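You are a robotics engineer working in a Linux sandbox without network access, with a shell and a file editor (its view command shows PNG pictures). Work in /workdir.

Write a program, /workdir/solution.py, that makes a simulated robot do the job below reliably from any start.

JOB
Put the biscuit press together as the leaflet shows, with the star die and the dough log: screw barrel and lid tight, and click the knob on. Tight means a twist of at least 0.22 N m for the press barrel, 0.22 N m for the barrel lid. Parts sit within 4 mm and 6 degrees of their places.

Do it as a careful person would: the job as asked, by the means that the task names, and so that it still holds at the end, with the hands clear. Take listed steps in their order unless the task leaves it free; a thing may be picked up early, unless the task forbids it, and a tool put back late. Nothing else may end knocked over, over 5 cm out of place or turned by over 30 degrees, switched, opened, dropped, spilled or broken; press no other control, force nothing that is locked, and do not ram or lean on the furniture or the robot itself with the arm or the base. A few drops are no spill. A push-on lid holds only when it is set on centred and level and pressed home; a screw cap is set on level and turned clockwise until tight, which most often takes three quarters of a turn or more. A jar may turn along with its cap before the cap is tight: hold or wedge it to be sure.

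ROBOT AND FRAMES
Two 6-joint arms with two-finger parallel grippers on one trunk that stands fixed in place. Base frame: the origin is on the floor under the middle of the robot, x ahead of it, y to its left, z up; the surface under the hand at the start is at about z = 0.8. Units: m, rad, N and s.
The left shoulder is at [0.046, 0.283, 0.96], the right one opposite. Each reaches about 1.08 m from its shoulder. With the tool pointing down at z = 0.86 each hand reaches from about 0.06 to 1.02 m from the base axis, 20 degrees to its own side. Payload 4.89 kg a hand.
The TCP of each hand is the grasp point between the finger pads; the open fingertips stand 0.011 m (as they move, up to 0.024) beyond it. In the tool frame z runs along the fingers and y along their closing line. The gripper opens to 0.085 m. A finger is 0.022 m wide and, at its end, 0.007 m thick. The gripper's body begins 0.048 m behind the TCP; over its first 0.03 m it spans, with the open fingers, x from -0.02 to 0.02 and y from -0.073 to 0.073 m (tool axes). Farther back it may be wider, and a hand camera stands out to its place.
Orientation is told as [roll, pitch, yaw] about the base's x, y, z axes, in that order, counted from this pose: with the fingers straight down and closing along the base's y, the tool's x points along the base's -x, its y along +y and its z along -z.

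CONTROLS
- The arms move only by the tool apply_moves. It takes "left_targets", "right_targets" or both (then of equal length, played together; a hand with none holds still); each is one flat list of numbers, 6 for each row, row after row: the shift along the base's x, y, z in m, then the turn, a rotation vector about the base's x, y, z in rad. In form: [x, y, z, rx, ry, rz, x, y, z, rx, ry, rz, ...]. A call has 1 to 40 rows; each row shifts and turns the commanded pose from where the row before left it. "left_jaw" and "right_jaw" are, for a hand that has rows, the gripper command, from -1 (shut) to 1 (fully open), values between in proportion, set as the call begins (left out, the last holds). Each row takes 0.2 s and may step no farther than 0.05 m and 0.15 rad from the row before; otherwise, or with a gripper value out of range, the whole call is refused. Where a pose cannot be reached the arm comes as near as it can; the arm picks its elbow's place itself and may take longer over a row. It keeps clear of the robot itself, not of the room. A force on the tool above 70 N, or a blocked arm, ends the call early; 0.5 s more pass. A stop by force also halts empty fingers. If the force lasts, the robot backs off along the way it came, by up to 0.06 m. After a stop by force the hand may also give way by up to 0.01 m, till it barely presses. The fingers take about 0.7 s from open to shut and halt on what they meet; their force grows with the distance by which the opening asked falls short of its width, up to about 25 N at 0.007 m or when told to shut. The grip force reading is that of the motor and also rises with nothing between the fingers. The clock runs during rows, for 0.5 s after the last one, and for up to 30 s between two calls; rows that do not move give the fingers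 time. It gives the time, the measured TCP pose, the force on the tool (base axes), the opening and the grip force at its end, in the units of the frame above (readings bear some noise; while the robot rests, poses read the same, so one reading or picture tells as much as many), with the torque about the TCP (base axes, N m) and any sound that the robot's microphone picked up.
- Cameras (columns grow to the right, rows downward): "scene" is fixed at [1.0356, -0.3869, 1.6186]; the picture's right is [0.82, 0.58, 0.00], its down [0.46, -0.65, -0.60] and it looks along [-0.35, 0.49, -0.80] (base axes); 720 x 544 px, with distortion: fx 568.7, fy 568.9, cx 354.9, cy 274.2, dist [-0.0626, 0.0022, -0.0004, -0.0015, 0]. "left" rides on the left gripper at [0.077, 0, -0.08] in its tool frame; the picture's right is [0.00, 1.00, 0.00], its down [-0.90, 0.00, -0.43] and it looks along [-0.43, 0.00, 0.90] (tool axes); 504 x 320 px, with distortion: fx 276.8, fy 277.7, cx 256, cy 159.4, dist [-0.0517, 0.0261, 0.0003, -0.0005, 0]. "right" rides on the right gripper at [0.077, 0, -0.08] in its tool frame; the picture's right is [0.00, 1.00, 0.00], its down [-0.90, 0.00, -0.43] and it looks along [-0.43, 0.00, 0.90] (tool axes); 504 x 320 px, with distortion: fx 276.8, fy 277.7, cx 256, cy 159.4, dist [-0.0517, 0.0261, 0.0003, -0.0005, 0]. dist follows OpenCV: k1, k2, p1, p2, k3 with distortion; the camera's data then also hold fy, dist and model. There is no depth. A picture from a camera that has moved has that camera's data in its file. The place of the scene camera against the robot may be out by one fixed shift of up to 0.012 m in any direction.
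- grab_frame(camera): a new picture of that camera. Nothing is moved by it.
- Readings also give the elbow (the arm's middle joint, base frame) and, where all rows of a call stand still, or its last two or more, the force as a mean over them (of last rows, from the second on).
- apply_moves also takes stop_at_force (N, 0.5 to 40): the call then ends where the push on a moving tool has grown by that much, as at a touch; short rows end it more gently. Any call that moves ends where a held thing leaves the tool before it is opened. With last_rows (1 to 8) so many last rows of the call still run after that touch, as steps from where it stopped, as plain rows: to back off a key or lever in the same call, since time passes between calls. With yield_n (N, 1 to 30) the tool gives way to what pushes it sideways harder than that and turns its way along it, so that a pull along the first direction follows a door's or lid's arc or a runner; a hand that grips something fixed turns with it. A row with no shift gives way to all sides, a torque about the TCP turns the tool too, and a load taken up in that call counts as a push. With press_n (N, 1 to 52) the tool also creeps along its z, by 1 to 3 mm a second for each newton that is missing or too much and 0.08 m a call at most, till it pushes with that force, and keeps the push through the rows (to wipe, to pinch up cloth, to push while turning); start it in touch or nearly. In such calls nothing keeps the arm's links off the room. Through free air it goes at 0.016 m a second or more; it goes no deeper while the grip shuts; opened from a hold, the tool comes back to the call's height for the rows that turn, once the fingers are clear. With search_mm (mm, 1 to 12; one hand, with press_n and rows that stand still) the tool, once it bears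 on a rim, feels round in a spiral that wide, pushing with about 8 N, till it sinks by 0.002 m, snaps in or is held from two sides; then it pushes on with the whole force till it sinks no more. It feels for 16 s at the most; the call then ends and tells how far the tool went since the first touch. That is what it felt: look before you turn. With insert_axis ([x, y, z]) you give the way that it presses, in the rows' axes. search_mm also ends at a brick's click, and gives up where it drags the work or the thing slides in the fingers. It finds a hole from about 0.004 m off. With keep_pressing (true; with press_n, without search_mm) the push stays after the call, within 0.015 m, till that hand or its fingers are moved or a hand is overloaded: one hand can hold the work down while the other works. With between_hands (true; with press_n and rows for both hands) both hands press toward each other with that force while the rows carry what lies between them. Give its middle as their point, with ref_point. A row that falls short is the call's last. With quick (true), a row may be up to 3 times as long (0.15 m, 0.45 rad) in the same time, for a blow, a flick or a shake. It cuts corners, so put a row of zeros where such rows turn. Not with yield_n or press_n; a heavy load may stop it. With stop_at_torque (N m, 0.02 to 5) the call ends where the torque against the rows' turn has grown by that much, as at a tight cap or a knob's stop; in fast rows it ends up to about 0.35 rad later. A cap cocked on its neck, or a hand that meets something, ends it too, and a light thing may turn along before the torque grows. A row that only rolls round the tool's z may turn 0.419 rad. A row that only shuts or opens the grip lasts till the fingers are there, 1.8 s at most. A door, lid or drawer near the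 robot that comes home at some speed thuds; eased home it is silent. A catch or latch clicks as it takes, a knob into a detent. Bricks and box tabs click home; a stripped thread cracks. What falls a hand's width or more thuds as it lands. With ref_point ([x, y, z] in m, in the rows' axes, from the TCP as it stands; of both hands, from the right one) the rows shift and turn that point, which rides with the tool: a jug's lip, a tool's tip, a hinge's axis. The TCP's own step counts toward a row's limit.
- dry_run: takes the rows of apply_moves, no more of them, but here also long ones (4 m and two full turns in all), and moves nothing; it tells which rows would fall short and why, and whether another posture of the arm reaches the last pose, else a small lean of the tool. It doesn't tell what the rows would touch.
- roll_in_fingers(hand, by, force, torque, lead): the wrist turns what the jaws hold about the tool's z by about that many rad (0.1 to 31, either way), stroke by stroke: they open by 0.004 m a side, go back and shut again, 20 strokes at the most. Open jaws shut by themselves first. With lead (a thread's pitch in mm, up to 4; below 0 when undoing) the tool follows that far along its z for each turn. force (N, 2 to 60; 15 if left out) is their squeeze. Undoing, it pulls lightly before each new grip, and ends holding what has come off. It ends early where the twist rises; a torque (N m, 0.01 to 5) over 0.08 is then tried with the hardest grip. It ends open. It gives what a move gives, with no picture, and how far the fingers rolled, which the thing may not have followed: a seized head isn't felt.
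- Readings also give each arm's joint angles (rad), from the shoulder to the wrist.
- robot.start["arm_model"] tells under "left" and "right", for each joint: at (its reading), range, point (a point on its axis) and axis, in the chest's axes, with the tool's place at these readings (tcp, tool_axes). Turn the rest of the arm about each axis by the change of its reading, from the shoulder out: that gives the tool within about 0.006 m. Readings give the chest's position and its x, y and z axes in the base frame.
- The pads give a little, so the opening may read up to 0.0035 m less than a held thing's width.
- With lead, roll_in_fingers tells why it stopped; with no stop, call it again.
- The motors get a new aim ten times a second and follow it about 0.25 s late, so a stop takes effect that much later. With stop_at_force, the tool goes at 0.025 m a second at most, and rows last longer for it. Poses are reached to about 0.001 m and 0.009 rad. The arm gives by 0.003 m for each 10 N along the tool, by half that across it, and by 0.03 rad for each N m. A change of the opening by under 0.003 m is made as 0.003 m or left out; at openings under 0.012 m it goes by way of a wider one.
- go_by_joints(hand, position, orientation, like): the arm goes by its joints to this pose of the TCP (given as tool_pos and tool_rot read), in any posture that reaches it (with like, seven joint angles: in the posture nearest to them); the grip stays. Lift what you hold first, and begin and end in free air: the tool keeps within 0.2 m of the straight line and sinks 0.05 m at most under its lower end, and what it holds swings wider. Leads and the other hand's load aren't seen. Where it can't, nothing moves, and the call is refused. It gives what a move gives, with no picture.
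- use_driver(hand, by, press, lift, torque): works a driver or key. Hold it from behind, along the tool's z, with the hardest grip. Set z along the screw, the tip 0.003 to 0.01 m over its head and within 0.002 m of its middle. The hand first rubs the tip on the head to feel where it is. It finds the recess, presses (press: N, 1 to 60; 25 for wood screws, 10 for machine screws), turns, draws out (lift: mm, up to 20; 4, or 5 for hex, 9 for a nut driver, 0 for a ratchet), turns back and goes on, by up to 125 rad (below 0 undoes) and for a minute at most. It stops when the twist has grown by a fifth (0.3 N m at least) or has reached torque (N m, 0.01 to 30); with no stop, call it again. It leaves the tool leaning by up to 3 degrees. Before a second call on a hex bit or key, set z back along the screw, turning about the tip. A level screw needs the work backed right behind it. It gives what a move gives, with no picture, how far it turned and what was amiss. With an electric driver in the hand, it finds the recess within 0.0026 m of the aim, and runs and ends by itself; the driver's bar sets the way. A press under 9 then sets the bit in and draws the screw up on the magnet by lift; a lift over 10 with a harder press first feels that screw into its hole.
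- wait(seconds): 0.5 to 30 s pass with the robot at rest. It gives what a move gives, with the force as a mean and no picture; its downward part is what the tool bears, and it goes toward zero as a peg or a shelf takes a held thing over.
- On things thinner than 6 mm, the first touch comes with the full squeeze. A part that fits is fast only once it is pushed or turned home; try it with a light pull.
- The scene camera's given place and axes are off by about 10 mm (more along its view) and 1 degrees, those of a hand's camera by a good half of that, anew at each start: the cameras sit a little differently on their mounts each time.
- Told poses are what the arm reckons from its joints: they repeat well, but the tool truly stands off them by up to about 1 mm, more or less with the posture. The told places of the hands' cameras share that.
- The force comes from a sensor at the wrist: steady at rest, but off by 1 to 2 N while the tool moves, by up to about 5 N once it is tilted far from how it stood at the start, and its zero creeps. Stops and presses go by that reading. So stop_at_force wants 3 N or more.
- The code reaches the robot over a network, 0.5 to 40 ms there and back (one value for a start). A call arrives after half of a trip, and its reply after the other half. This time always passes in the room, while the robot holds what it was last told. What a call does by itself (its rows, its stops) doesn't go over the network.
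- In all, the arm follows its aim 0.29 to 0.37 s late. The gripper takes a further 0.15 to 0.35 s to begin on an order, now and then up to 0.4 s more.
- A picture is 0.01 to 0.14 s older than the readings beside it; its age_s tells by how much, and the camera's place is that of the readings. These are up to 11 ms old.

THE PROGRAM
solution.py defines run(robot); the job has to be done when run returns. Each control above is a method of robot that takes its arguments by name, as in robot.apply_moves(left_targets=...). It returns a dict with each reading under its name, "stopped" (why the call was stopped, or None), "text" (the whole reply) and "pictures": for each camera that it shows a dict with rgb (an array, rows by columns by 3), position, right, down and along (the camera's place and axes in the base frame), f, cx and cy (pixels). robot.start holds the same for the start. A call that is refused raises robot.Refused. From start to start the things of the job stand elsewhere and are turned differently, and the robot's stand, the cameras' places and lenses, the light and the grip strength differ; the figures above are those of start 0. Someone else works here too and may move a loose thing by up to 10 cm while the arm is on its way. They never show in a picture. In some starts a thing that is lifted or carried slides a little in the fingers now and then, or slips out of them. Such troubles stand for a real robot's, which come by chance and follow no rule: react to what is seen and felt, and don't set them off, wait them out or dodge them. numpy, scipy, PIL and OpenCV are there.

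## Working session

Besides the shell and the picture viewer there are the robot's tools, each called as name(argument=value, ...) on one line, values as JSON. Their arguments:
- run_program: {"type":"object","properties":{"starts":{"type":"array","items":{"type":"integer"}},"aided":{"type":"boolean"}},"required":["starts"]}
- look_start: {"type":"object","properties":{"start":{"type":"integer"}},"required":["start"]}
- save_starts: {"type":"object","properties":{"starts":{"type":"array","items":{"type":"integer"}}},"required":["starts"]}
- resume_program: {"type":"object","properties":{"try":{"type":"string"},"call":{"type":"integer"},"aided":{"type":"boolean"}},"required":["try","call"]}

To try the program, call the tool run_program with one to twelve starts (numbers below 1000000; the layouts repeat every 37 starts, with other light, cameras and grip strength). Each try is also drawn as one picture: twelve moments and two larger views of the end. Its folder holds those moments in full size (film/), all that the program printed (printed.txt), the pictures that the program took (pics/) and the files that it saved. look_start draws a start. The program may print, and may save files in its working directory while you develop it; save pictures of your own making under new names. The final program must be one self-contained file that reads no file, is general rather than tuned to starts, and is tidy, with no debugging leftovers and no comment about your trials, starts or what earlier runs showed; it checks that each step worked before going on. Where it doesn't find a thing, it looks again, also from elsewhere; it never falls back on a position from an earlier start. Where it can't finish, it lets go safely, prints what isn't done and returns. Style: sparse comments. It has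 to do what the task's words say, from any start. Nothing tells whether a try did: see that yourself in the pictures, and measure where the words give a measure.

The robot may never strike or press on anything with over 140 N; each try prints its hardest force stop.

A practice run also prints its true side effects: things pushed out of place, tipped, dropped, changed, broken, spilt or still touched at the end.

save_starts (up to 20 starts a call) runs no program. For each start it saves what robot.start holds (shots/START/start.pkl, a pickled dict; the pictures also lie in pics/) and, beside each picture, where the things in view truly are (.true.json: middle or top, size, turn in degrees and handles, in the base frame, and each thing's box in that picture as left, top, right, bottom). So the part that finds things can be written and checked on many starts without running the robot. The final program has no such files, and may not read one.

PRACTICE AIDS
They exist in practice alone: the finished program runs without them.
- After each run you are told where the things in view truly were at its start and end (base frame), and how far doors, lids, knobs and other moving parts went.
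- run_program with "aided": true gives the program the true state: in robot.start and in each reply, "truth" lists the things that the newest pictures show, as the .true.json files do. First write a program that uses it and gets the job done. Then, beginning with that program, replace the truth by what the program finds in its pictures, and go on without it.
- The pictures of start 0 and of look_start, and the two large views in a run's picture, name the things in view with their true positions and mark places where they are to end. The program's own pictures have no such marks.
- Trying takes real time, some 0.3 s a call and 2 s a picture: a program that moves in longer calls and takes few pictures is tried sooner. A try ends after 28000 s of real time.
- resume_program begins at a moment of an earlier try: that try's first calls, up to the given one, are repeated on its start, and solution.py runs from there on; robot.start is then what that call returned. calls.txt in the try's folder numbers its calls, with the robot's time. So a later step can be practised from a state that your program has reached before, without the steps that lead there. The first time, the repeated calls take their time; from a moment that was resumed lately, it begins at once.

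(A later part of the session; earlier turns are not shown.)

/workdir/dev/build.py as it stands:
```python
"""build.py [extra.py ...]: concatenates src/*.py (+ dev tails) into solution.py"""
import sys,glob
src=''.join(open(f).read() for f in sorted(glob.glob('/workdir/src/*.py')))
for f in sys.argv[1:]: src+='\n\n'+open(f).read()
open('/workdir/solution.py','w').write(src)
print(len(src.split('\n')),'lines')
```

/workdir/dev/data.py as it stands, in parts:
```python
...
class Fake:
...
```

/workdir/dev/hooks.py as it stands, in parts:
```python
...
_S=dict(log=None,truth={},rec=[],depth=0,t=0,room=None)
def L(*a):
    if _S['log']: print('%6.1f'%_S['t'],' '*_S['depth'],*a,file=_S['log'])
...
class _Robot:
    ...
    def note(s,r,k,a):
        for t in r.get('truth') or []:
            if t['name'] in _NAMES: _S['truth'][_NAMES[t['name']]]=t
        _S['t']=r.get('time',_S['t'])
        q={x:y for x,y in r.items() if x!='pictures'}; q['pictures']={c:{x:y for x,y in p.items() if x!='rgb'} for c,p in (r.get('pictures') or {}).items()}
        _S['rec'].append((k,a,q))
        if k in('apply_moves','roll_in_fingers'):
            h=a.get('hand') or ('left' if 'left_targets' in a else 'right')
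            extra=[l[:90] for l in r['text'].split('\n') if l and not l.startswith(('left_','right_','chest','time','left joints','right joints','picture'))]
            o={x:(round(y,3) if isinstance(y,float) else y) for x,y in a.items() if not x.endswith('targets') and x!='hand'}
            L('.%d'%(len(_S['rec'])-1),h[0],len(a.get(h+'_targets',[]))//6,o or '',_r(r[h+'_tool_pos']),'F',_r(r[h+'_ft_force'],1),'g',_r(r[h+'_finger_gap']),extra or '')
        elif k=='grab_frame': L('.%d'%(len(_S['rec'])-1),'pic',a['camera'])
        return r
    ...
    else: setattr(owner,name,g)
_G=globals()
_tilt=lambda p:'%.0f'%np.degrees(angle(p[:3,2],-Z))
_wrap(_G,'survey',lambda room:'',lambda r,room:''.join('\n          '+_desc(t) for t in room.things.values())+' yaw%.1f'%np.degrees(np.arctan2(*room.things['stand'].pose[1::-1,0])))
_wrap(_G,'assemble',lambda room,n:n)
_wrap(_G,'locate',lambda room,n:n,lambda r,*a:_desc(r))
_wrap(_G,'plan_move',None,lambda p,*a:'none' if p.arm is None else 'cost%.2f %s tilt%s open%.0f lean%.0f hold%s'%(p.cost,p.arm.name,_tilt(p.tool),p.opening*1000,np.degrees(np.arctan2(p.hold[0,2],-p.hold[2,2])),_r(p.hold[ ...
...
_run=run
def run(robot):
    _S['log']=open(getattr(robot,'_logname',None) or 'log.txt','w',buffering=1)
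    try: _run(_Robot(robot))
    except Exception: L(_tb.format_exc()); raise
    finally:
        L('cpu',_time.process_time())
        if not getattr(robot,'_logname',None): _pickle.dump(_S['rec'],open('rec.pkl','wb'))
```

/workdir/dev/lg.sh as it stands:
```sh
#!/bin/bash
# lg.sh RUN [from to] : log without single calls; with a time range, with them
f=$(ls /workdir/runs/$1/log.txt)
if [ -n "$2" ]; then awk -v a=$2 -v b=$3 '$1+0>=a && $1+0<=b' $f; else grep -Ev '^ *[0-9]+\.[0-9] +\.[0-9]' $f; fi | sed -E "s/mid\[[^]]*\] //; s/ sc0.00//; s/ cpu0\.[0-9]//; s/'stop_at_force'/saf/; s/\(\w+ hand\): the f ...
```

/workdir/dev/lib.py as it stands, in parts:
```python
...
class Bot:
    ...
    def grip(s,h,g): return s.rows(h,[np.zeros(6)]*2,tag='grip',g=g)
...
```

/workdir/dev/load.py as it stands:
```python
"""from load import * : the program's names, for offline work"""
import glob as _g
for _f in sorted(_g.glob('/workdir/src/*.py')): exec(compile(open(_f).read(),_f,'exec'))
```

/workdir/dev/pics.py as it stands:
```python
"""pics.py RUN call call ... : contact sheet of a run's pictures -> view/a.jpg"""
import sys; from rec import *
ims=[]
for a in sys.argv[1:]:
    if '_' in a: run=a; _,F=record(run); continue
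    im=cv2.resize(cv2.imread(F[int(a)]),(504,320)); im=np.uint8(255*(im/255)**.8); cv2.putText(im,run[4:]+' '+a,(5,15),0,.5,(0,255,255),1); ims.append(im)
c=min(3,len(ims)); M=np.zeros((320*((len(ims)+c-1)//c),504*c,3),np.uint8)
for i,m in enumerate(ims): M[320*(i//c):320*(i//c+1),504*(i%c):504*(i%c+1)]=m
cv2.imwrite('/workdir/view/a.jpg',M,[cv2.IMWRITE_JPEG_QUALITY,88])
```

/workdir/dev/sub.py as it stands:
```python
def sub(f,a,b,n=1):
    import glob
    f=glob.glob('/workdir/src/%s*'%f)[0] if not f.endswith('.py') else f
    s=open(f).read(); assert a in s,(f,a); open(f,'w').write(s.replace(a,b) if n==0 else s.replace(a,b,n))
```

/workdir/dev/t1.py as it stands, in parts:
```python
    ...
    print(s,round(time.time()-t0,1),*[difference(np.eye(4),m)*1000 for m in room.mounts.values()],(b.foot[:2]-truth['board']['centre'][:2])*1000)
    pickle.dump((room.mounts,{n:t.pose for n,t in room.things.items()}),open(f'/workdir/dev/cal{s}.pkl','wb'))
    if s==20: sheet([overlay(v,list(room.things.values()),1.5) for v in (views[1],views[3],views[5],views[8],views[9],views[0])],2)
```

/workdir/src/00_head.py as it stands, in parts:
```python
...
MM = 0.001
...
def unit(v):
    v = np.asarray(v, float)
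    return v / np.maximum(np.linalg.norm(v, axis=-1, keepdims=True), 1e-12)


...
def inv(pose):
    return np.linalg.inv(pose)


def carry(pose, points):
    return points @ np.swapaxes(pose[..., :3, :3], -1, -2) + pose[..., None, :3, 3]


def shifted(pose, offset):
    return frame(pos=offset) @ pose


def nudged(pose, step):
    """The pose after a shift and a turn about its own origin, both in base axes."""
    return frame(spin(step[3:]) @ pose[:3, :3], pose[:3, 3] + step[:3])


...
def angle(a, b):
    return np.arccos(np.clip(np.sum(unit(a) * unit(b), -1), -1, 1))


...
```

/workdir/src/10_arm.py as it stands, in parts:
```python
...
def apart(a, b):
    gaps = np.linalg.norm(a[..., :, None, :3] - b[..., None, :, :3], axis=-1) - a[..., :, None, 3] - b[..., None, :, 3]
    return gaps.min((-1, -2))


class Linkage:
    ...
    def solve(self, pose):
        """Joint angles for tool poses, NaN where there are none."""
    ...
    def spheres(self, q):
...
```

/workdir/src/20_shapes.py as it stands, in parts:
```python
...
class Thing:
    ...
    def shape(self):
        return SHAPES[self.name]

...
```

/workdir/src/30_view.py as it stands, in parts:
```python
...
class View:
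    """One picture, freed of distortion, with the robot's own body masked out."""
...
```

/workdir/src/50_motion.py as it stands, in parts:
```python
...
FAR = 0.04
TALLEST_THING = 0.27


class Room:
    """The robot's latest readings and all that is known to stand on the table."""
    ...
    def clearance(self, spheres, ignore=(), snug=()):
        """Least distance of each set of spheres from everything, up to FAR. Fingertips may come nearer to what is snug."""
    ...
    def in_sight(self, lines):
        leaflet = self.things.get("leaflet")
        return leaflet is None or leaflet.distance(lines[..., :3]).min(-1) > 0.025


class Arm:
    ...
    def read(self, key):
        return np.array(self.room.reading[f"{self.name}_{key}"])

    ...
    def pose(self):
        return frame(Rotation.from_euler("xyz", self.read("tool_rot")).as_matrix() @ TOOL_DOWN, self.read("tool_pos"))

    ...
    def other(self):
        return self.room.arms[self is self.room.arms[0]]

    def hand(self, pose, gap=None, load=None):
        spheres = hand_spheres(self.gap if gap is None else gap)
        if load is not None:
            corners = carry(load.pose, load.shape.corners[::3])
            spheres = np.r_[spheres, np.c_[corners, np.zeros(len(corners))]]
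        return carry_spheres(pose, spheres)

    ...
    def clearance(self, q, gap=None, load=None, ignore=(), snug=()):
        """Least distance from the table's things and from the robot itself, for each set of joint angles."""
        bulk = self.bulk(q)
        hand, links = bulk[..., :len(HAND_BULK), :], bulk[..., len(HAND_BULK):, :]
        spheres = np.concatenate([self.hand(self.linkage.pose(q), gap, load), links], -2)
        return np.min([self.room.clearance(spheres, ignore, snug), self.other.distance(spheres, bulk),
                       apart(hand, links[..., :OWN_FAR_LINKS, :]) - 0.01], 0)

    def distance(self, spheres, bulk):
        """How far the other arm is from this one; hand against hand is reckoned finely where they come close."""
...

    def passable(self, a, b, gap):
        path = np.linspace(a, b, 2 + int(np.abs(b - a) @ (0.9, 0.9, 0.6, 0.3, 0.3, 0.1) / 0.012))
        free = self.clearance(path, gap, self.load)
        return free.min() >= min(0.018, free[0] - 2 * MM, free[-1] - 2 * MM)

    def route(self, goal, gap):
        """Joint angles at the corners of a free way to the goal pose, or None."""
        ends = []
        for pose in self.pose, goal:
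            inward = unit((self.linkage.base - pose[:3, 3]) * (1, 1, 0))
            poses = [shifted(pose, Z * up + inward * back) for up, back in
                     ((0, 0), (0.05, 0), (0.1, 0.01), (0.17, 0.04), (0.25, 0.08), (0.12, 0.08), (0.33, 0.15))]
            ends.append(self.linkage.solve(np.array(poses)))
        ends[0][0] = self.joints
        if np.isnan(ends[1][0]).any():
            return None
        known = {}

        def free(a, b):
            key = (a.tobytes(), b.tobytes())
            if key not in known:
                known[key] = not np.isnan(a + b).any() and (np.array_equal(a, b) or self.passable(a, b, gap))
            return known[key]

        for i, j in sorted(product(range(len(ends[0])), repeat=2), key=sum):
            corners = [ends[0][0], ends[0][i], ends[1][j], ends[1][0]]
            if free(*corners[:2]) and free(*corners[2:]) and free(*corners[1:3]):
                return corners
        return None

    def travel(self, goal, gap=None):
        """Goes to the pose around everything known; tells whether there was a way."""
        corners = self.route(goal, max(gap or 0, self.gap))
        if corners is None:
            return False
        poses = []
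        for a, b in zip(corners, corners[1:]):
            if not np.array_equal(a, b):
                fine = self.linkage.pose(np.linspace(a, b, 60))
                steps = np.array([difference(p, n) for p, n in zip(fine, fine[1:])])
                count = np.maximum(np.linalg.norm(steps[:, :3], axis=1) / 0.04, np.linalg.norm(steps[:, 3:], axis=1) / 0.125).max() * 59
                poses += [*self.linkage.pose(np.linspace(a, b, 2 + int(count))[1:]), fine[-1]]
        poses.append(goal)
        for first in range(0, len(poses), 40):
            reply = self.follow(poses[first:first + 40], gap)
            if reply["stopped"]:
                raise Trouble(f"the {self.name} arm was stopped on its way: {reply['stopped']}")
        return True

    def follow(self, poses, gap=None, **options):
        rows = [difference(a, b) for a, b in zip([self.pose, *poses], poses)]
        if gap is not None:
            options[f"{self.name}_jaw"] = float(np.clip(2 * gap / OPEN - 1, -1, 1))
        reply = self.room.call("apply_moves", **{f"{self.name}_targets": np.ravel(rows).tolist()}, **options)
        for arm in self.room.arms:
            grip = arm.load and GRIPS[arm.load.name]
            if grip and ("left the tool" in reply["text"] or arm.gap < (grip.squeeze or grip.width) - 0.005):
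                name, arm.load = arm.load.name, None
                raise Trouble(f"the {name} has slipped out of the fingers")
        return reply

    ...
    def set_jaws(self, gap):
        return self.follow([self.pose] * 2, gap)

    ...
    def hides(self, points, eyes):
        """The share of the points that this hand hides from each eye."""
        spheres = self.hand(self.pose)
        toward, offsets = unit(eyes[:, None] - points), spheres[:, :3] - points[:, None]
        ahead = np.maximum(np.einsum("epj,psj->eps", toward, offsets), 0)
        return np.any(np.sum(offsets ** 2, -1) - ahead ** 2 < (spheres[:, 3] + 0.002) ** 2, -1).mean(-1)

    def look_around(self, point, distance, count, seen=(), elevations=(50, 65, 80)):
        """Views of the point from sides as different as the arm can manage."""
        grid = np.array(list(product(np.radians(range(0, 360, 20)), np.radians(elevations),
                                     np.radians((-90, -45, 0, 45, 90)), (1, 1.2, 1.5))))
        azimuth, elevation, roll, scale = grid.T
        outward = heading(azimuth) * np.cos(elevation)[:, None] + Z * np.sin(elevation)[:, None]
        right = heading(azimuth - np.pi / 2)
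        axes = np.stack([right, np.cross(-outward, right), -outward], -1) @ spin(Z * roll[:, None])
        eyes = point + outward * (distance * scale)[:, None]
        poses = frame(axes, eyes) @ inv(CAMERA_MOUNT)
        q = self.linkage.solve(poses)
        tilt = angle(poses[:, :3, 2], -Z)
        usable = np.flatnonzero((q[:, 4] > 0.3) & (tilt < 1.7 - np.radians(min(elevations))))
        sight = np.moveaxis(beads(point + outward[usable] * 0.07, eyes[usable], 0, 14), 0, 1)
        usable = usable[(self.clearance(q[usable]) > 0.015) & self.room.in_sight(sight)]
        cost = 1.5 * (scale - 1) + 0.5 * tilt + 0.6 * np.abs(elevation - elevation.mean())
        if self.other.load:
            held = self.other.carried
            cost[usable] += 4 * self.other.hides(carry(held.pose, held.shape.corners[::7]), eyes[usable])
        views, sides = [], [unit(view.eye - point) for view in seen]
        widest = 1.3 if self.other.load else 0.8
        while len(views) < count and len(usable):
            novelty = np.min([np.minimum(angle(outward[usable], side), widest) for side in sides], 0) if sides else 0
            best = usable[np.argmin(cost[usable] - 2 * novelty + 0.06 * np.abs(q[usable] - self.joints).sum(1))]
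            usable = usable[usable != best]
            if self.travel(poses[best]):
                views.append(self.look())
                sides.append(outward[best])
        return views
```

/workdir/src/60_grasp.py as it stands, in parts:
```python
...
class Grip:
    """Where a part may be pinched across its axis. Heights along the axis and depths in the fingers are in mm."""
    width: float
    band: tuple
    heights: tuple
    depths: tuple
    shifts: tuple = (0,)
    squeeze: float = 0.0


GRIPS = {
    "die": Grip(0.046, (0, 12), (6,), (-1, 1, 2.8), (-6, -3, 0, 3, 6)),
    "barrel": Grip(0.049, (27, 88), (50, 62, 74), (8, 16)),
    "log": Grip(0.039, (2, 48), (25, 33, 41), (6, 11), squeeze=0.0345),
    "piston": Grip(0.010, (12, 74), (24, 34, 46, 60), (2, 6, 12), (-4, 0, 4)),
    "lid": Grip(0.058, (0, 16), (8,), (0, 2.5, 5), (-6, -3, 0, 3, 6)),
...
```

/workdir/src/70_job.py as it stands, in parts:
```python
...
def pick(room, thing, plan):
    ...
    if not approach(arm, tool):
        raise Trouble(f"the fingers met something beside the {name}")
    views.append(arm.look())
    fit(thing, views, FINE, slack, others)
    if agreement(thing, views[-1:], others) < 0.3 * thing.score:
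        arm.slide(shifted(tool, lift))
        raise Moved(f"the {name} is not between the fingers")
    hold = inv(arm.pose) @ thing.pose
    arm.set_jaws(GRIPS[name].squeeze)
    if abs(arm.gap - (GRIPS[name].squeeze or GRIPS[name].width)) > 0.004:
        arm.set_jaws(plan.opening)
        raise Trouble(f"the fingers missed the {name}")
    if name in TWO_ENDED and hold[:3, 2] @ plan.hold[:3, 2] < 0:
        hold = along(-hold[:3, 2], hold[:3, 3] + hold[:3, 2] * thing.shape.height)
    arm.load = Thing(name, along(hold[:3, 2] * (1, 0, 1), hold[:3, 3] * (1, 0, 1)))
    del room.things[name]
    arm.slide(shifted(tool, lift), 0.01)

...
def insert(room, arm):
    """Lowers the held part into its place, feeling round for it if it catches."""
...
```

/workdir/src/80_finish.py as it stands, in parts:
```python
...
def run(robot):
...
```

```bash
cd /workdir; cat > /tmp/e.py <<'E'
import sys; sys.path.insert(0,'/workdir/dev')
from sub import sub
h='/workdir/dev/hooks.py'
sub(h,"        _S['rec'].append((k,a,q))\n","""        m=_S['room']
        if m: q['state']=dict(things={n:(t.pose,t.score) for n,t in m.things.items()},mounts=dict(m.mounts),gains=dict(m.gains),assembled=dict(m.assembled),loads=[a_.load and (a_.load.name,a_.load.pose) for a_ in m.arms],truth=dict(_S['truth']),unknown=m.unknown_below)
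        _S['rec'].append(k)
        if _S.get('file'): _pickle.dump((k,a,q),_S['file']); _S['file'].flush()
""")
sub(h,"""    try: _run(""","""    _S['file']=open('rec.pkl','wb')
    try: _run(""")
sub(h,"""        if not getattr(robot,'_logname',None): _pickle.dump(_S['rec'],open('rec.pkl','wb'))
""","""        import resource; L('maxrss',resource.getrusage(0).ru_maxrss//1000)
""")
sub(h,"_G=globals()\n","_G=globals()\n_init=Room.__init__\ndef _ri(self,robot): _init(self,robot); _S['room']=self\nRoom.__init__=_ri\n")
sub(h,"'right joints','picture'))]","'right joints','picture','stops so far','hardest press'))]")
E
python3 /tmp/e.py; cat > dev/rec.py <<'E'
import pickle,glob,cv2,numpy as np
def record(run):
    f=open('/workdir/runs/%s/rec.pkl'%run,'rb'); rec=[]
    try:
        while True: rec.append(pickle.load(f))
    except EOFError: pass
    if len(rec)==1: rec=rec[0]
    files=[f for f in sorted(glob.glob('/workdir/runs/%s/pics/*.png'%run),key=lambda f:int(f.split('/')[-1].split('_')[0])) if not f.split('/')[-1].startswith('000_')]
    calls=[i for i,r in enumerate(rec) if r[0]=='grab_frame']
    return rec,dict(zip(calls,files))
E
cat > dev/run.py <<'E'
"""R=Run('018_start2'); room=R.room(call); v=R.view(room,call)"""
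from data import *
from rec import record
class Run:
    def __init__(s,name): s.rec,s.files=record(name); s.rb=Fake(); s.rb.start=s.rec[0][2]
    def room(s,i):
        room=Room(s.rb); room.reading=s.rec[i][2]; st=room.reading.get('state')
        if st:
            room.things={n:Thing(n,*p) for n,p in st['things'].items()}; room.mounts=dict(st['mounts']); room.gains=dict(st['gains']); room.assembled=dict(st['assembled']); room.truth=st['truth']; room.unknown_below=st['unknown']
            for a,l in zip(room.arms,st['loads']): a.load=l and Thing(*l)
        return room
    def view(s,room,i):
        keep=room.reading; room.reading=r=s.rec[i][2]; cam=s.rec[i][1]['camera']
        s.rb.pic=dict(r['pictures'][cam],rgb=cv2.imread(s.files[i])[...,::-1]); v=View(room,cam); v.call=i; room.reading=keep
        return v
E
cd dev; python3 - <<'E'
from run import *
R=Run('018_start22')
for i in (67,69):
    room=R.room(i); l,r=room.arms
    print(i,l.joints,l.pose[:3,3],np.degrees(angle(l.pose[:3,2],-Z)),r.pose[:3,3])
    a=np.r_[l.hand(l.pose),l.linkage.spheres(l.joints)]; b=np.r_[r.hand(r.pose),r.linkage.spheres(r.joints)]
    g=np.linalg.norm(a[:,None,:3]-b[:,:3],axis=-1)-a[:,None,3]-b[:,3]; k=np.unravel_index(g.argmin(),g.shape)
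    print(g.min(),k,len(a),carry(inv(l.pose),a[k[0]][None,:3]),carry(inv(r.pose),b[k[1]][None,:3]))
print(R.rec[69][2]['text'][-700:])
rows=np.reshape(R.rec[69][1]['left_targets'],(-1,6)); room=R.room(68); l,r=room.arms; p=l.pose
for row in rows:
    p=nudged(p,row); q=l.linkage.solve(p[None]); room.unknown_below=0; print((p[:3,3]*1000).round(),q.round(2),l.clearance(q).round(3))
E
```

```text
67 [ 0.087  0.92   0.653  1.288  1.031 -2.091] [0.8022 0.0951 0.9896] 34.606816894173484 [0.7594 0.0208 0.9269]
0.021366642584725135 (np.int64(92), np.int64(72)) 233 [[-0.01       -0.04355     0.00947212]] [[-0.007       0.05666    -0.06586712]]
69 [-0.009  0.55   1.778  2.93   0.768  0.073] [0.7467 0.1178 0.9709] 55.09182504386249 [0.736  0.0216 0.9311]
-4.8852264209585036e-05 (np.int64(147), np.int64(72)) 233 [[ 0.01       -0.04985     0.00247212]] [[-0.007       0.05666    -0.06586712]]
 0.0216, 0.9311]
right_tool_rot: [-0.072, -0.061, 0.403]
right_ft_force: [-2.1, -0.3, -1.2]
right_wrist_torque: [-0.05, -0.14, 0.11]
right_finger_gap: 0.0455
right_gripper_force: 38.3
right_joint angles: [0.433, 0.796, 0.0, 1.009, 1.864, 1.644, 0.031]
right_elbow: [0.3331, -0.286, 1.257]
left joints allow a turn about the tool's z of: [2.967, -2.967]
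chest position: [-0.0002, 0.0001, 0.96]
chest axes: [[1.0, 0.0003, 0.0003], [-0.0003, 1.0, -0.0003], [-0.0003, 0.0003, 1.0]]
stops so far: 1, the hardest at 81 N
stopped in row 24 (right hand): the force on the tool passed its limit at 81 N (the readings are from after the stop) (hand on the other arm); the commanded pose is now the measured oneTraceback (most recent call last):
  File "<stdin>", line 10, in <module>
  File "/workdir/src/50_motion.py", line 56, in pose
    return frame(Rotation.from_euler("xyz", self.read("tool_rot")).as_matrix() @ TOOL_DOWN, self.read("tool_pos"))
                                            ~~~~~~~~~^^^^^^^^^^^^
  File "/workdir/src/50_motion.py", line 52, in read
    return np.array(self.room.reading[f"{self.name}_{key}"])
                    ~~~~~~~~~~~~~~~~~^^^^^^^^^^^^^^^^^^^^^^
KeyError: 'left_tool_rot'
```

```bash
cd /workdir/dev; python3 - <<'E'
from sub import sub
sub('/workdir/dev/run.py',"room.reading=s.rec[i][2]; st=room.reading.get('state')","room.reading=s.reading(i); st=s.rec[i][2].get('state')")
sub('/workdir/dev/run.py',"room.reading=r=s.rec[i][2];","room.reading=s.reading(i); r=s.rec[i][2];")
sub('/workdir/dev/run.py',"    def room(s,i):","    def reading(s,i): return s.rec[i][2] if 'left_tool_rot' in s.rec[i][2] else s.reading(i-1)\n    def room(s,i):")
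E
python3 - <<'E'
from run import *
R=Run('018_start22')
rows=np.reshape(R.rec[69][1]['left_targets'],(-1,6)); room=R.room(68); l,r=room.arms; p=l.pose
for row in rows:
    p=nudged(p,row); q=l.linkage.solve(p[None]); room.unknown_below=0; print((p[:3,3]*1000).round(),q[0].round(2),l.clearance(q).round(3))
E
grep -B3 -A1 "leant" ../runs/018_start31/log.txt | cut -c1-150;  ./lg.sh 018_start31 609 693 | grep -v pic | head -50
```

```text
[ 801.   98. 1024.] [ 0.08  0.92  0.57  1.2   1.03 -2.09] [0.02]
[ 797.  101. 1059.] [ 0.08  0.92  0.48  1.11  1.03 -2.1 ] [0.016]
[ 789.  104. 1094.] [ 0.08  0.92  0.39  1.02  1.03 -2.1 ] [0.015]
[ 779.  108. 1127.] [ 0.07  0.91  0.3   0.93  1.03 -2.11] [0.001]
[ 766.  111. 1160.] [ 0.07  0.91  0.22  0.83  1.04 -2.11] [-0.006]
[ 766.  111. 1160.] [ 0.07  0.91  0.22  0.83  1.04 -2.11] [-0.006]
[ 786.  109. 1143.] [ 0.07  0.89  0.32  0.97  1.02 -1.98] [0.007]
[ 804.  108. 1127.] [ 0.06  0.87  0.42  1.11  1.   -1.84] [0.013]
[ 818.  107. 1110.] [ 0.06  0.84  0.52  1.24  0.98 -1.71] [0.016]
[ 830.  107. 1094.] [ 0.05  0.82  0.63  1.38  0.96 -1.57] [0.021]
[ 838.  106. 1077.] [ 0.05  0.8   0.73  1.51  0.95 -1.44] [0.029]
[ 843.  106. 1062.] [ 0.04  0.77  0.83  1.65  0.93 -1.31] [0.031]
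[ 845.  106. 1046.] [ 0.04  0.75  0.94  1.78  0.91 -1.17] [0.022]
[ 844.  107. 1032.] [ 0.03  0.73  1.04  1.92  0.89 -1.04] [0.016]
[ 840.  107. 1018.] [ 0.03  0.7   1.14  2.05  0.87 -0.91] [0.015]
[ 832.  108. 1006.] [ 0.02  0.68  1.24  2.19  0.85 -0.77] [0.011]
[821. 108. 994.] [ 0.02  0.66  1.35  2.32  0.84 -0.64] [0.01]
[807. 109. 984.] [ 0.02  0.63  1.45  2.46  0.82 -0.5 ] [0.005]
[789. 109. 975.] [ 0.01  0.61  1.55  2.59  0.8  -0.37] [-0.006]
[769. 110. 967.] [ 0.01  0.59  1.65  2.73  0.78 -0.24] [-0.006]
[746. 110. 961.] [ 0.    0.56  1.76  2.86  0.76 -0.1 ] [-0.003]
[720. 110. 957.] [-0.    0.54  1.86  3.    0.75  0.03] [0.016]
[691. 110. 954.] [-0.01  0.52  1.96  3.13  0.73  0.16] [0.04]
[691. 110. 954.] [-0.01  0.52  1.96  3.13  0.73  0.16] [0.04]
[691. 110. 954.] [-0.01  0.52  1.96  3.13  0.73  0.16] [0.04]
 368.3    .133 pic right
 373.5    .134 r 22  [834.0 -24.9 961.4] F [-1.1 0.3 -0.2] g 57.6 
 373.5    .135 pic right
 377.9    .136 r 18  [847.4 -66.2 921.6] F [-1.5 1.6 -0.1] g 57.6 ['the right upper arm leant on something, up to 42 N', 'hardest press of base, trunk
 377.9    .137 pic right
 609.5 .196 r 3 {'right_jaw': 0.294} [825.4 -321.5 886.9] F [0.8 -0.5 -0.5] g 55.2 ['hardest press of base, trunk or arm so far: 42 N']
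 610.7 .198 r 2 [826.2 -320.7 870.6] F [0.1 -0.1 -0.9] g 55.2 ['hardest press of base, trunk or arm so far: 42 N']
 613.0 .199 r 5 {saf: 6} [825.7 -321.3 835.6] F [0.1 0.3 -0.8] g 55.2 ['hardest press of base, trunk or arm so far: 42 N']
 614.0 .200 r 2 {saf: 6} [825.5 -321.2 834.7] F [1.0 0.5 -1.1] g 55.2 ['hardest press of base, trunk or arm so far: 42 N']
 615.3 .201 r 3 {saf: 6} [825.2 -320.6 832.9] F [0.3 0.6 -0.3] g 55.2 ['hardest press of base, trunk or arm so far: 42 N']
 617.1 .203 r 2 {'right_jaw': -0.188} [825.2 -320.6 833.0] F [0.6 0.3 0.4] g 34.8 ['hardest press of base, trunk or arm so far: 42 N']
 619.2 .204 r 7 [826.2 -320.3 886.5] F [0.2 -0.1 -1.9] g 34.8 ['hardest press of base, trunk or arm so far: 42 N']
 619.2 > set_down 
 624.6 .205 r 22 [846.5 -272.3 880.6] F [-0.6 1.5 -2.0] g 34.8 ['hardest press of base, trunk or arm so far: 42 N']
 633.7 .207 l 36 [826.0 -219.5 922.0] F [1.1 0.9 -0.2] g 61.5 ['hardest press of base, trunk or arm so far: 42 N']
 637.1 .209 l 13 [834.2 -204.0 912.9] F [1.2 0.9 -0.1] g 61.5 ['hardest press of base, trunk or arm so far: 42 N']
 644.8 .212 l 34 [360.2 460.0 1240.3] F [0.6 0.1 0.8] g 61.5 ['hardest press of base, trunk or arm so far: 42 N']
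 644.8 < watch 3 views log tilt1.5 ERR[1.5 -0.8 0.8] ttilt179 hold[26.8 -1.8 39.4] lean-48.8 sc0.38 cpu1.5
 646.0 .213 r 2 [845.3 -271.3 869.9] F [-0.6 1.6 -1.9] g 34.8 ['hardest press of base, trunk or arm so far: 42 N']
 649.8 .214 r 16 {saf: 3} [845.0 -271.9 857.7] F [-1.0 1.3 -1.1] g 34.8 ['hardest press of base, trunk or arm so far: 42 N', 'stopped in row 16 
 649.8 > let_go log tilt0.3 ERR[1.0 -1.8 0.2] ttilt180 rel[141.1 -181.4 -0.4]
 651.2 .215 r 2 {'right_jaw': 0.2} [845.0 -271.9 857.8] F [-1.3 1.5 -1.7] g 50.7 ['hardest press of base, trunk or arm so far: 42 N']
 652.9 .216 r 5 [845.0 -271.9 908.0] F [-1.0 1.9 -2.1] g 50.7 ['hardest press of base, trunk or arm so far: 42 N']
 652.9 > locate log
 656.4 .217 r 13 [850.4 -256.4 910.9] F [-0.2 0.6 -0.9] g 50.7 ['hardest press of base, trunk or arm so far: 42 N']
 661.6 .219 r 22 [853.0 -264.2 909.1] F [-0.5 1.5 -0.7] g 50.7 ['hardest press of base, trunk or arm so far: 42 N']
 665.5 .221 r 16 [845.5 -262.4 910.4] F [0.2 0.4 -0.5] g 50.7 ['hardest press of base, trunk or arm so far: 42 N']
 665.5 < locate log tilt0.0 sc0.77 ERR[-0.3 0.6 0.4] ttilt180
 671.7 .223 r 25 [360.3 -460.3 1240.4] F [0.3 0.4 -0.8] g 50.7 ['hardest press of base, trunk or arm so far: 42 N']
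 671.7 < plan_move cost2.03 right tilt0 open55 lean0 hold[0.0 0.0 57.3] cpu2.9
 680.5 .224 r 26 {'right_jaw': 0.294} [922.3 -272.7 913.1] F [-0.8 1.1 -0.5] g 54.9 ['hardest press of base, trunk or arm so far: 42 N']
 682.2 .226 r 5 {'right_jaw': 0.294} [847.9 -258.2 908.7] F [-0.3 0.5 -0.4] g 54.9 ['hardest press of base, trunk or arm so far: 42 N']
 683.4 .228 r 2 [849.1 -258.5 896.2] F [-0.6 1.1 -0.5] g 54.9 ['hardest press of base, trunk or arm so far: 42 N']
 685.2 .229 r 4 {saf: 6} [848.2 -257.7 872.5] F [-0.1 1.0 -1.0] g 54.9 ['hardest press of base, trunk or arm so far: 42 N']
 686.3 .230 r 2 {saf: 6} [849.2 -258.5 871.8] F [-0.2 0.8 -0.4] g 54.9 ['hardest press of base, trunk or arm so far: 42 N']
 687.4 .231 r 2 {saf: 6} [848.6 -257.9 871.0] F [-0.6 1.0 -0.5] g 54.9 ['hardest press of base, trunk or arm so far: 42 N']
 688.5 .232 r 2 {saf: 6} [848.7 -258.1 869.3] F [-0.5 0.7 -0.5] g 54.9 ['hardest press of base, trunk or arm so far: 42 N']
 690.7 .234 r 2 {'right_jaw': -0.188} [848.8 -257.8 869.1] F [-0.9 0.4 -0.6] g 34.5 ['hardest press of base, trunk or arm so far: 42 N', 'stopped in row 2 (right hand): t
 692.4 .235 r 5 [849.0 -257.8 908.1] F [-1.1 1.3 -1.0] g 34.5 ['hardest press of base, trunk or arm so far: 42 N']
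 692.4 > insert 
```

```bash
cd /workdir/dev; sed -i "s/ \['hardest press[^]]*\]//" lg.sh; grep -E "\.23[45] " ../runs/018_start31/log.txt | cut -c1-260; dev_lg=1; ./lg.sh 016_start31 575 600 | grep -v pic | head -20; python3 pics.py 018_start31 233 236 240 2>&1 | tail -1; ls ../runs/018_start31/pics | tail -22 | tr '\n' ' '
```

```text
 690.7    .234 r 2 {'right_jaw': -0.188} [848.8 -257.8 869.1] F [-0.9 0.4 -0.6] g 34.5 ['hardest press of base, trunk or arm so far: 42 N', 'stopped in row 2 (right hand): the held thing left the tool; the commanded pose is now the']
 692.4    .235 r 5  [849.0 -257.8 908.1] F [-1.1 1.3 -1.0] g 34.5 ['hardest press of base, trunk or arm so far: 42 N']
 581.0 .206 r 21 {'right_jaw': 0.294} [756.9 -327.5 913.2] F [-0.3 1.2 0.0] g 54.9 
 582.6 .208 r 4 {'right_jaw': 0.294} [718.3 -263.4 908.7] F [0.0 0.2 -0.4] g 54.9 
 583.7 .210 r 2 [719.1 -262.7 897.1] F [-0.3 0.7 -0.3] g 54.9 
 585.6 .211 r 4 {saf: 6} [718.7 -263.6 871.7] F [-0.3 0.6 -0.3] g 54.9 
 586.7 .212 r 2 {saf: 6} [717.8 -263.0 870.8] F [-0.7 0.5 -0.1] g 54.9 
 589.1 .214 r 2 {'right_jaw': -0.188} [718.3 -262.5 871.3] F [0.0 1.0 0.9] g 29.7 
 590.4 .215 r 2 {'right_jaw': 0.294} [718.3 -262.5 870.3] F [-0.3 0.9 -0.4] g 55.2 
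 590.4 ! assemble the fingers missed the log
 595.7 .216 r 22 [359.5 -460.0 1239.8] F [-1.3 0.8 -1.4] g 55.2 
 595.7 > survey 
FileNotFoundError: [Errno 2] No such file or directory: '/workdir/runs/018_start31/rec.pkl'
257_right.json 257_right.png 259_right.json 259_right.png 261_right.json 261_right.png 265_right.json 265_right.png 267_right.json 267_right.png 273_right.json 273_right.png 277_right.json 277_right.png 279_left.json 279_left.png 281_left.json 281_left.png 282_right.json 282_right.png 286_right.json 286_right.png 
```

View /workdir/runs/018_start31/film.png

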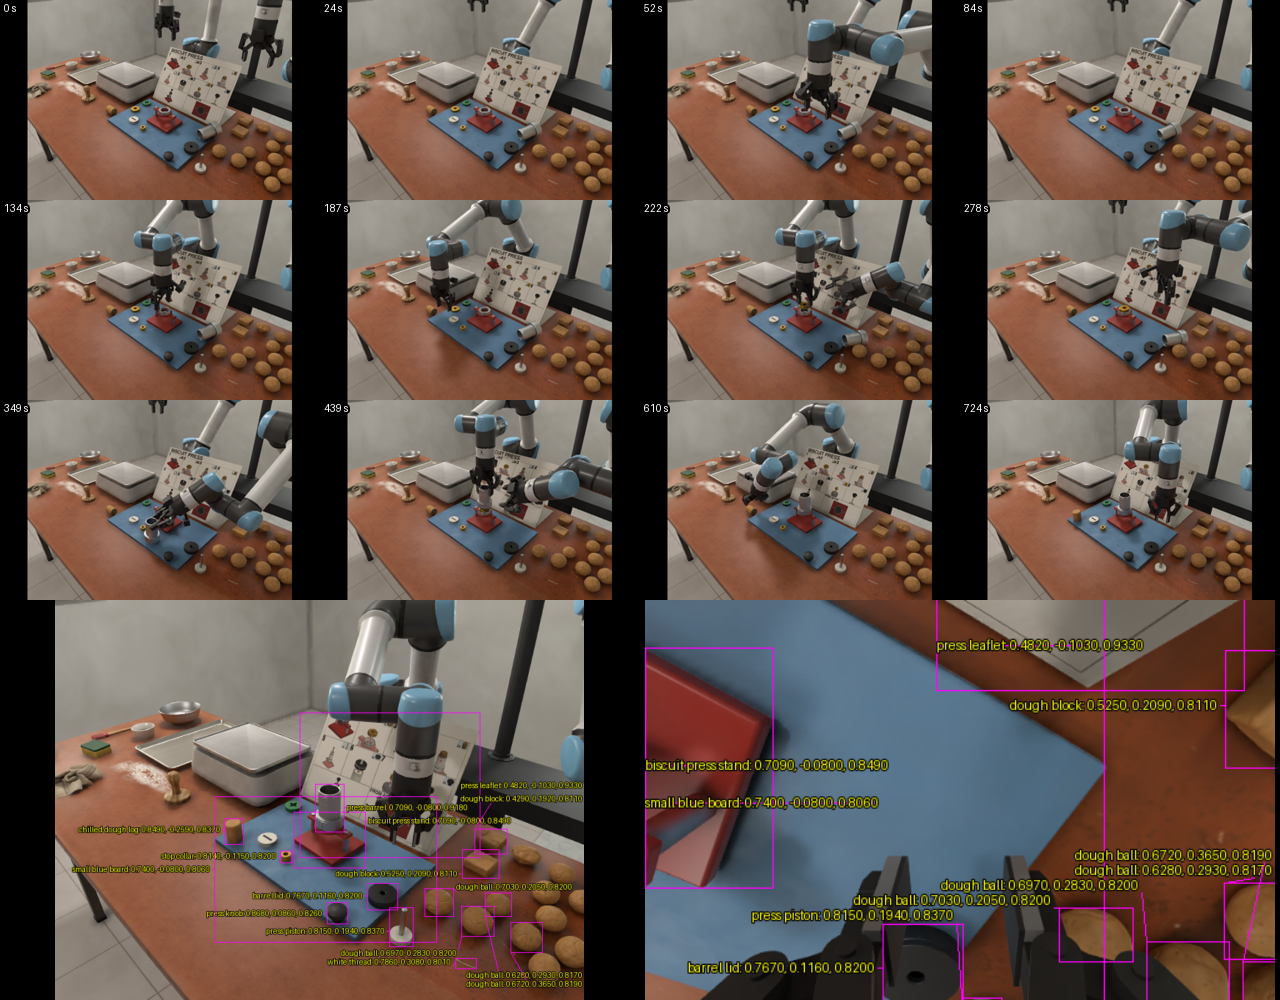

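```bash
cd /workdir; cat > dev/x_jaw.py <<'E'
def run(robot):
    robot.start=dict(robot.wait(seconds=.5),**{k:v for k,v in __import__('pickle').load(open('/workdir/shots/31/start.pkl','rb')).items() if k=='arm_model'})
    room=Room(robot); l,r=room.arms; out=[]
    for i in range(14):
        l.set_jaws(.055); t=room.reading['time']
        if i%2: l.set_jaws(.0345)
        else: l.follow([shifted(l.pose,Z*.001*(-1)**(i//2))],.0345)
        out.append((round(room.reading['time']-t,2),round(l.gap*1000,1)))
    print('air',out); out=[]
    for i in range(10):
        o=[]
        for g in .055,.042,.0383,.0347:
            t=room.reading['time']; m=r.set_jaws(g); o+=[round(r.gap*1000,1)]
        o+=[float(r.read('gripper_force')),round(room.reading['time']-t,1),'left' if m['stopped'] else '']
        out.append(o)
    print('staged',out); out=[]
    for i in range(6):
        r.set_jaws(.055); t=room.reading['time']; m=r.set_jaws(.0345); out.append([round(r.gap*1000,1),float(r.read('gripper_force')),round(room.reading['time']-t,1),'left' if m['stopped'] else ''])
    print('direct',out); r.set_jaws(.055)
E
python3 dev/build.py dev/x_jaw.py; sed -n '231,236p' runs/018_start31/calls.txt
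```

```text
1667 lines
231 687.4 s apply_moves
232 688.5 s apply_moves
233 688.5 s grab_frame
234 690.7 s apply_moves
235 692.4 s apply_moves
236 695.8 s apply_moves
```

resume_program(try="018_start31", call=233, aided=true)

```text
start 31: the program ran to its end; ended at 811 s after 82 calls; force stops 0; side effects: bp dough broken; picture: runs/019_start31/film.png
truly, at the start (base frame, m): biscuit press stand middle [0.71, -0.08, 0.849], turned 90.0 degrees; star die middle [0.735, -0.26, 0.818], turned 90.0 degrees; chilled dough log middle [0.826, -0.341, 0.819], turned -179.0 degrees; press piston middle [0.815, 0.194, 0.837], turned 142.0 degrees; stop collar middle [0.814, -0.115, 0.82], turned -134.0 degrees; press barrel middle [0.656, 0.123, 0.842], turned -22.0 degrees; barrel lid middle [0.767, 0.116, 0.82], turned -174.0 degrees; press knob middle [0.868, 0.086, 0.826], turned 0.0 degrees; press leaflet middle [0.475, -0.09, 0.933], turned 90.0 degrees; dough block middle [0.525, 0.209, 0.811]; dough block middle [0.429, 0.192, 0.811]; rough dough lump middle [0.43, 0.275, 0.814]; dough ball middle [0.628, 0.293, 0.817]; dough ball middle [0.529, 0.353, 0.819]; flower die middle [0.655, -0.26, 0.818], turned 90.0 degrees; dough ball middle [0.447, 0.359, 0.819]
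truly, at the end (base frame, m): biscuit press stand middle [0.709, -0.08, 0.849], turned 88.0 degrees; star die middle [0.71, -0.081, 0.89], turned 96.0 degrees; chilled dough log middle [0.849, -0.258, 0.837], turned 88.0 degrees; press piston middle [0.815, 0.194, 0.837], turned 142.0 degrees; stop collar middle [0.814, -0.115, 0.82], turned -134.0 degrees; press barrel middle [0.709, -0.08, 0.918], turned 42.0 degrees; barrel lid middle [0.767, 0.116, 0.82], turned -174.0 degrees; press knob middle [0.868, 0.086, 0.826], turned 0.0 degrees; ribbon die middle [0.8, -0.195, 0.818], turned 90.0 degrees; flower die middle [0.655, -0.26, 0.818], turned 90.0 degrees; small blue board middle [0.74, -0.08, 0.806], turned 90.0 degrees; wooden biscuit press middle [0.835, -0.555, 0.843], turned -90.0 degrees; weighing scale middle [0.562, -0.5, 0.858], turned -90.0 degrees; press leaflet middle [0.482, -0.103, 0.933], turned 91.0 degrees; dough ball middle [0.431, 0.512, 0.818]; dough ball middle [0.435, 0.43, 0.818]
truly, parts that move: scale tare key slides from 0 (shut) to 2 (open) mm: -0 at the start, -0 to -0 on the way, -0 at the end
air [(1.3, 34.8), (1.5, 34.8), (1.3, 34.8), (1.6, 34.8), (1.5, 34.8), (1.5, 34.8), (1.3, 34.8), (1.7, 34.8), (1.3, 34.8), (1.5, 34.8), (1.3, 34.8), (1.5, 34.8), (1.3, 34.8), (1.5, 34.8)]
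staged [[54.9, 42.0, 38.7, 34.8, 2.4, 1.3, ''], [54.9, 41.7, 38.7, 34.8, 2.6, 1.5, ''], [55.5, 42.3, 38.7, 34.8, 2.3, 1.4, ''], [55.5, 42.3, 38.7, 34.8, 2.3, 1.5, ''], [55.5, 42.3, 38.7, 34.5, 2.2, 1.5, ''], [55.5, 42.3, 38.7, 34.5, 2.3, 1.3, ''], [55.2, 42.3, 38.7, 34.5, 2.2, 1.5, ''], [55.2, 42.3, 38.7, 34.5, 2.4, 1.2, ''], [55.2, 42.3, 38.4, 34.5, 2.8, 1.5, ''], [55.2, 42.0, 38.4, 35.1, 2.4, 1.5, '']]
direct [[34.8, 0.1, 1.9, 'left'], [35.1, 0.8, 1.5, ''], [34.5, 1.0, 1.5, ''], [34.8, 0.4, 1.5, ''], [34.8, 0.3, 1.7, ''], [35.1, 0.4, 1.5, '']]
```

```bash
cd /workdir
cat > /tmp/e.py <<'E'
import sys; sys.path.insert(0,'/workdir/dev')
from sub import sub
sub('10','''    gaps = np.linalg.norm(a[..., :, None, :3] - b[..., None, :, :3], axis=-1) - a[..., :, None, 3] - b[..., None, :, 3]
    return gaps.min((-1, -2))
''','''    """The least distance between two sets of spheres."""
    a, b = np.float32(a), np.float32(b)
    squares = (np.sum(a[..., :, None, :3] ** 2, -1) + np.sum(b[..., None, :, :3] ** 2, -1)
               - 2 * a[..., :3] @ np.swapaxes(b[..., :3], -1, -2))
    return ((np.sqrt(np.abs(squares)) - b[..., None, :, 3]).min(-1) - a[..., 3]).min(-1)
''')
s=open('/workdir/src/50_motion.py').read()
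a=s.index('    def passable('); b=s.index('    def travel(')
s=s[:a]+'''    def route(self, goal, gap):
        """Joint angles at the corners of a free way to the goal pose, or None."""
        vias = []
        for pose in self.pose, goal:
            inward, back = unit((self.linkage.base - pose[:3, 3]) * (1, 1, 0)), -pose[:3, 2]
            vias.append(self.linkage.solve(np.array([shifted(pose, np.dot(offset, (Z, inward, back))) for offset in DETOURS])))
        vias[0][0] = self.joints
        ends = np.array([vias[0][0], vias[1][0]])
        if np.isnan(ends).any():
            return None
        at_ends = self.clearance(ends, gap, self.load) - 2 * MM

        @cache
        def free(a, b):
            """Near its ends a way may be as tight as they are; farther off it has to keep the full margin."""
            a, b = vias[a[0]][a[1]], vias[b[0]][b[1]]
            if np.isnan(a + b).any():
                return False
            path = np.linspace(a, b, 2 + int(np.abs(b - a) @ LEVERS / 0.012))
            gone = np.linalg.norm((path[:, None] - ends) * LEVERS, axis=-1)
            needed = np.minimum((at_ends + 0.2 * np.maximum(gone - 0.07, 0)).min(1), MARGIN)
            return all(np.all(self.clearance(path[k::4], gap, self.load) >= needed[k::4]) for k in (0, 2, 1, 3)[:len(path)] if k < len(path))

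        for i, j in sorted(product(range(len(DETOURS)), repeat=2), key=sum):
            if free((0, 0), (0, i)) and free((1, j), (1, 0)) and free((0, i), (1, j)):
                return [ends[0], vias[0][i], vias[1][j], ends[1]]
        return None

'''.replace("for k in (0, 2, 1, 3)[:len(path)] if k < len(path))","for k in (0, 2, 1, 3) if k < len(path))")+s[b:]
open('/workdir/src/50_motion.py','w').write(s)
sub('50','''TALLEST_THING = 0.27
''','''MARGIN = 0.018
TALLEST_THING = 0.27
LEVERS = np.array([0.9, 0.9, 0.6, 0.3, 0.3, 0.1])
DETOURS = ((0, 0, 0), (0.05, 0, 0), (0, 0, 0.06), (0.1, 0.01, 0), (0.17, 0.04, 0), (0.04, 0, 0.12), (0.25, 0.08, 0),
           (0.12, 0.08, 0), (0.33, 0.15, 0))  # up, toward the shoulder, back along the tool
''')
sub('50','''        usable = usable[(self.clearance(q[usable]) > 0.015) & self.room.in_sight(sight)]
''','''        usable = usable[self.room.in_sight(sight) & (self.room.clearance(self.hand(poses[usable])[:, ::3]) > 0.015)]
''')
sub('50','''            cost[usable] += 4 * self.other.hides(carry(held.pose, held.shape.corners[::7]), eyes[usable])
''','''            points = carry(held.pose, held.shape.corners[::len(held.shape.corners) // 24 | 1])
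            cost[usable] += 4 * self.other.hides(points, eyes[usable])
''')
sub('50','''            if self.travel(poses[best]):
''','''            if self.clearance(q[[best]])[0] > MARGIN and self.travel(poses[best]):
''')
sub('50','''        return leaflet is None or leaflet.distance(lines[..., :3]).min(-1) > 0.025''','''        return leaflet is None or leaflet.distance(lines[..., :3]).min(-1) > 0.025''')
sub('60','squeeze: float = 0.0','closing: tuple = (0,)')
sub('60','squeeze=0.0345','closing=(0.042, 0.038, 0.034)')
sub('60','''depths in the fingers are in mm."""''','''depths in the fingers are in mm.

    Dough is closed on in small steps, since jaws at speed would dent it.
    """''')
sub('50','(grip.squeeze or grip.width)','(grip.closing[-1] or grip.width)')
sub('70','''    arm.set_jaws(GRIPS[name].squeeze)
    if abs(arm.gap - (GRIPS[name].squeeze or GRIPS[name].width)) > 0.004:''','''    for gap in GRIPS[name].closing:
        arm.set_jaws(gap)
    if abs(arm.gap - (gap or GRIPS[name].width)) > 0.004:''')
E
python3 /tmp/e.py && python3 dev/build.py dev/hooks.py
```

```text
1741 lines
```

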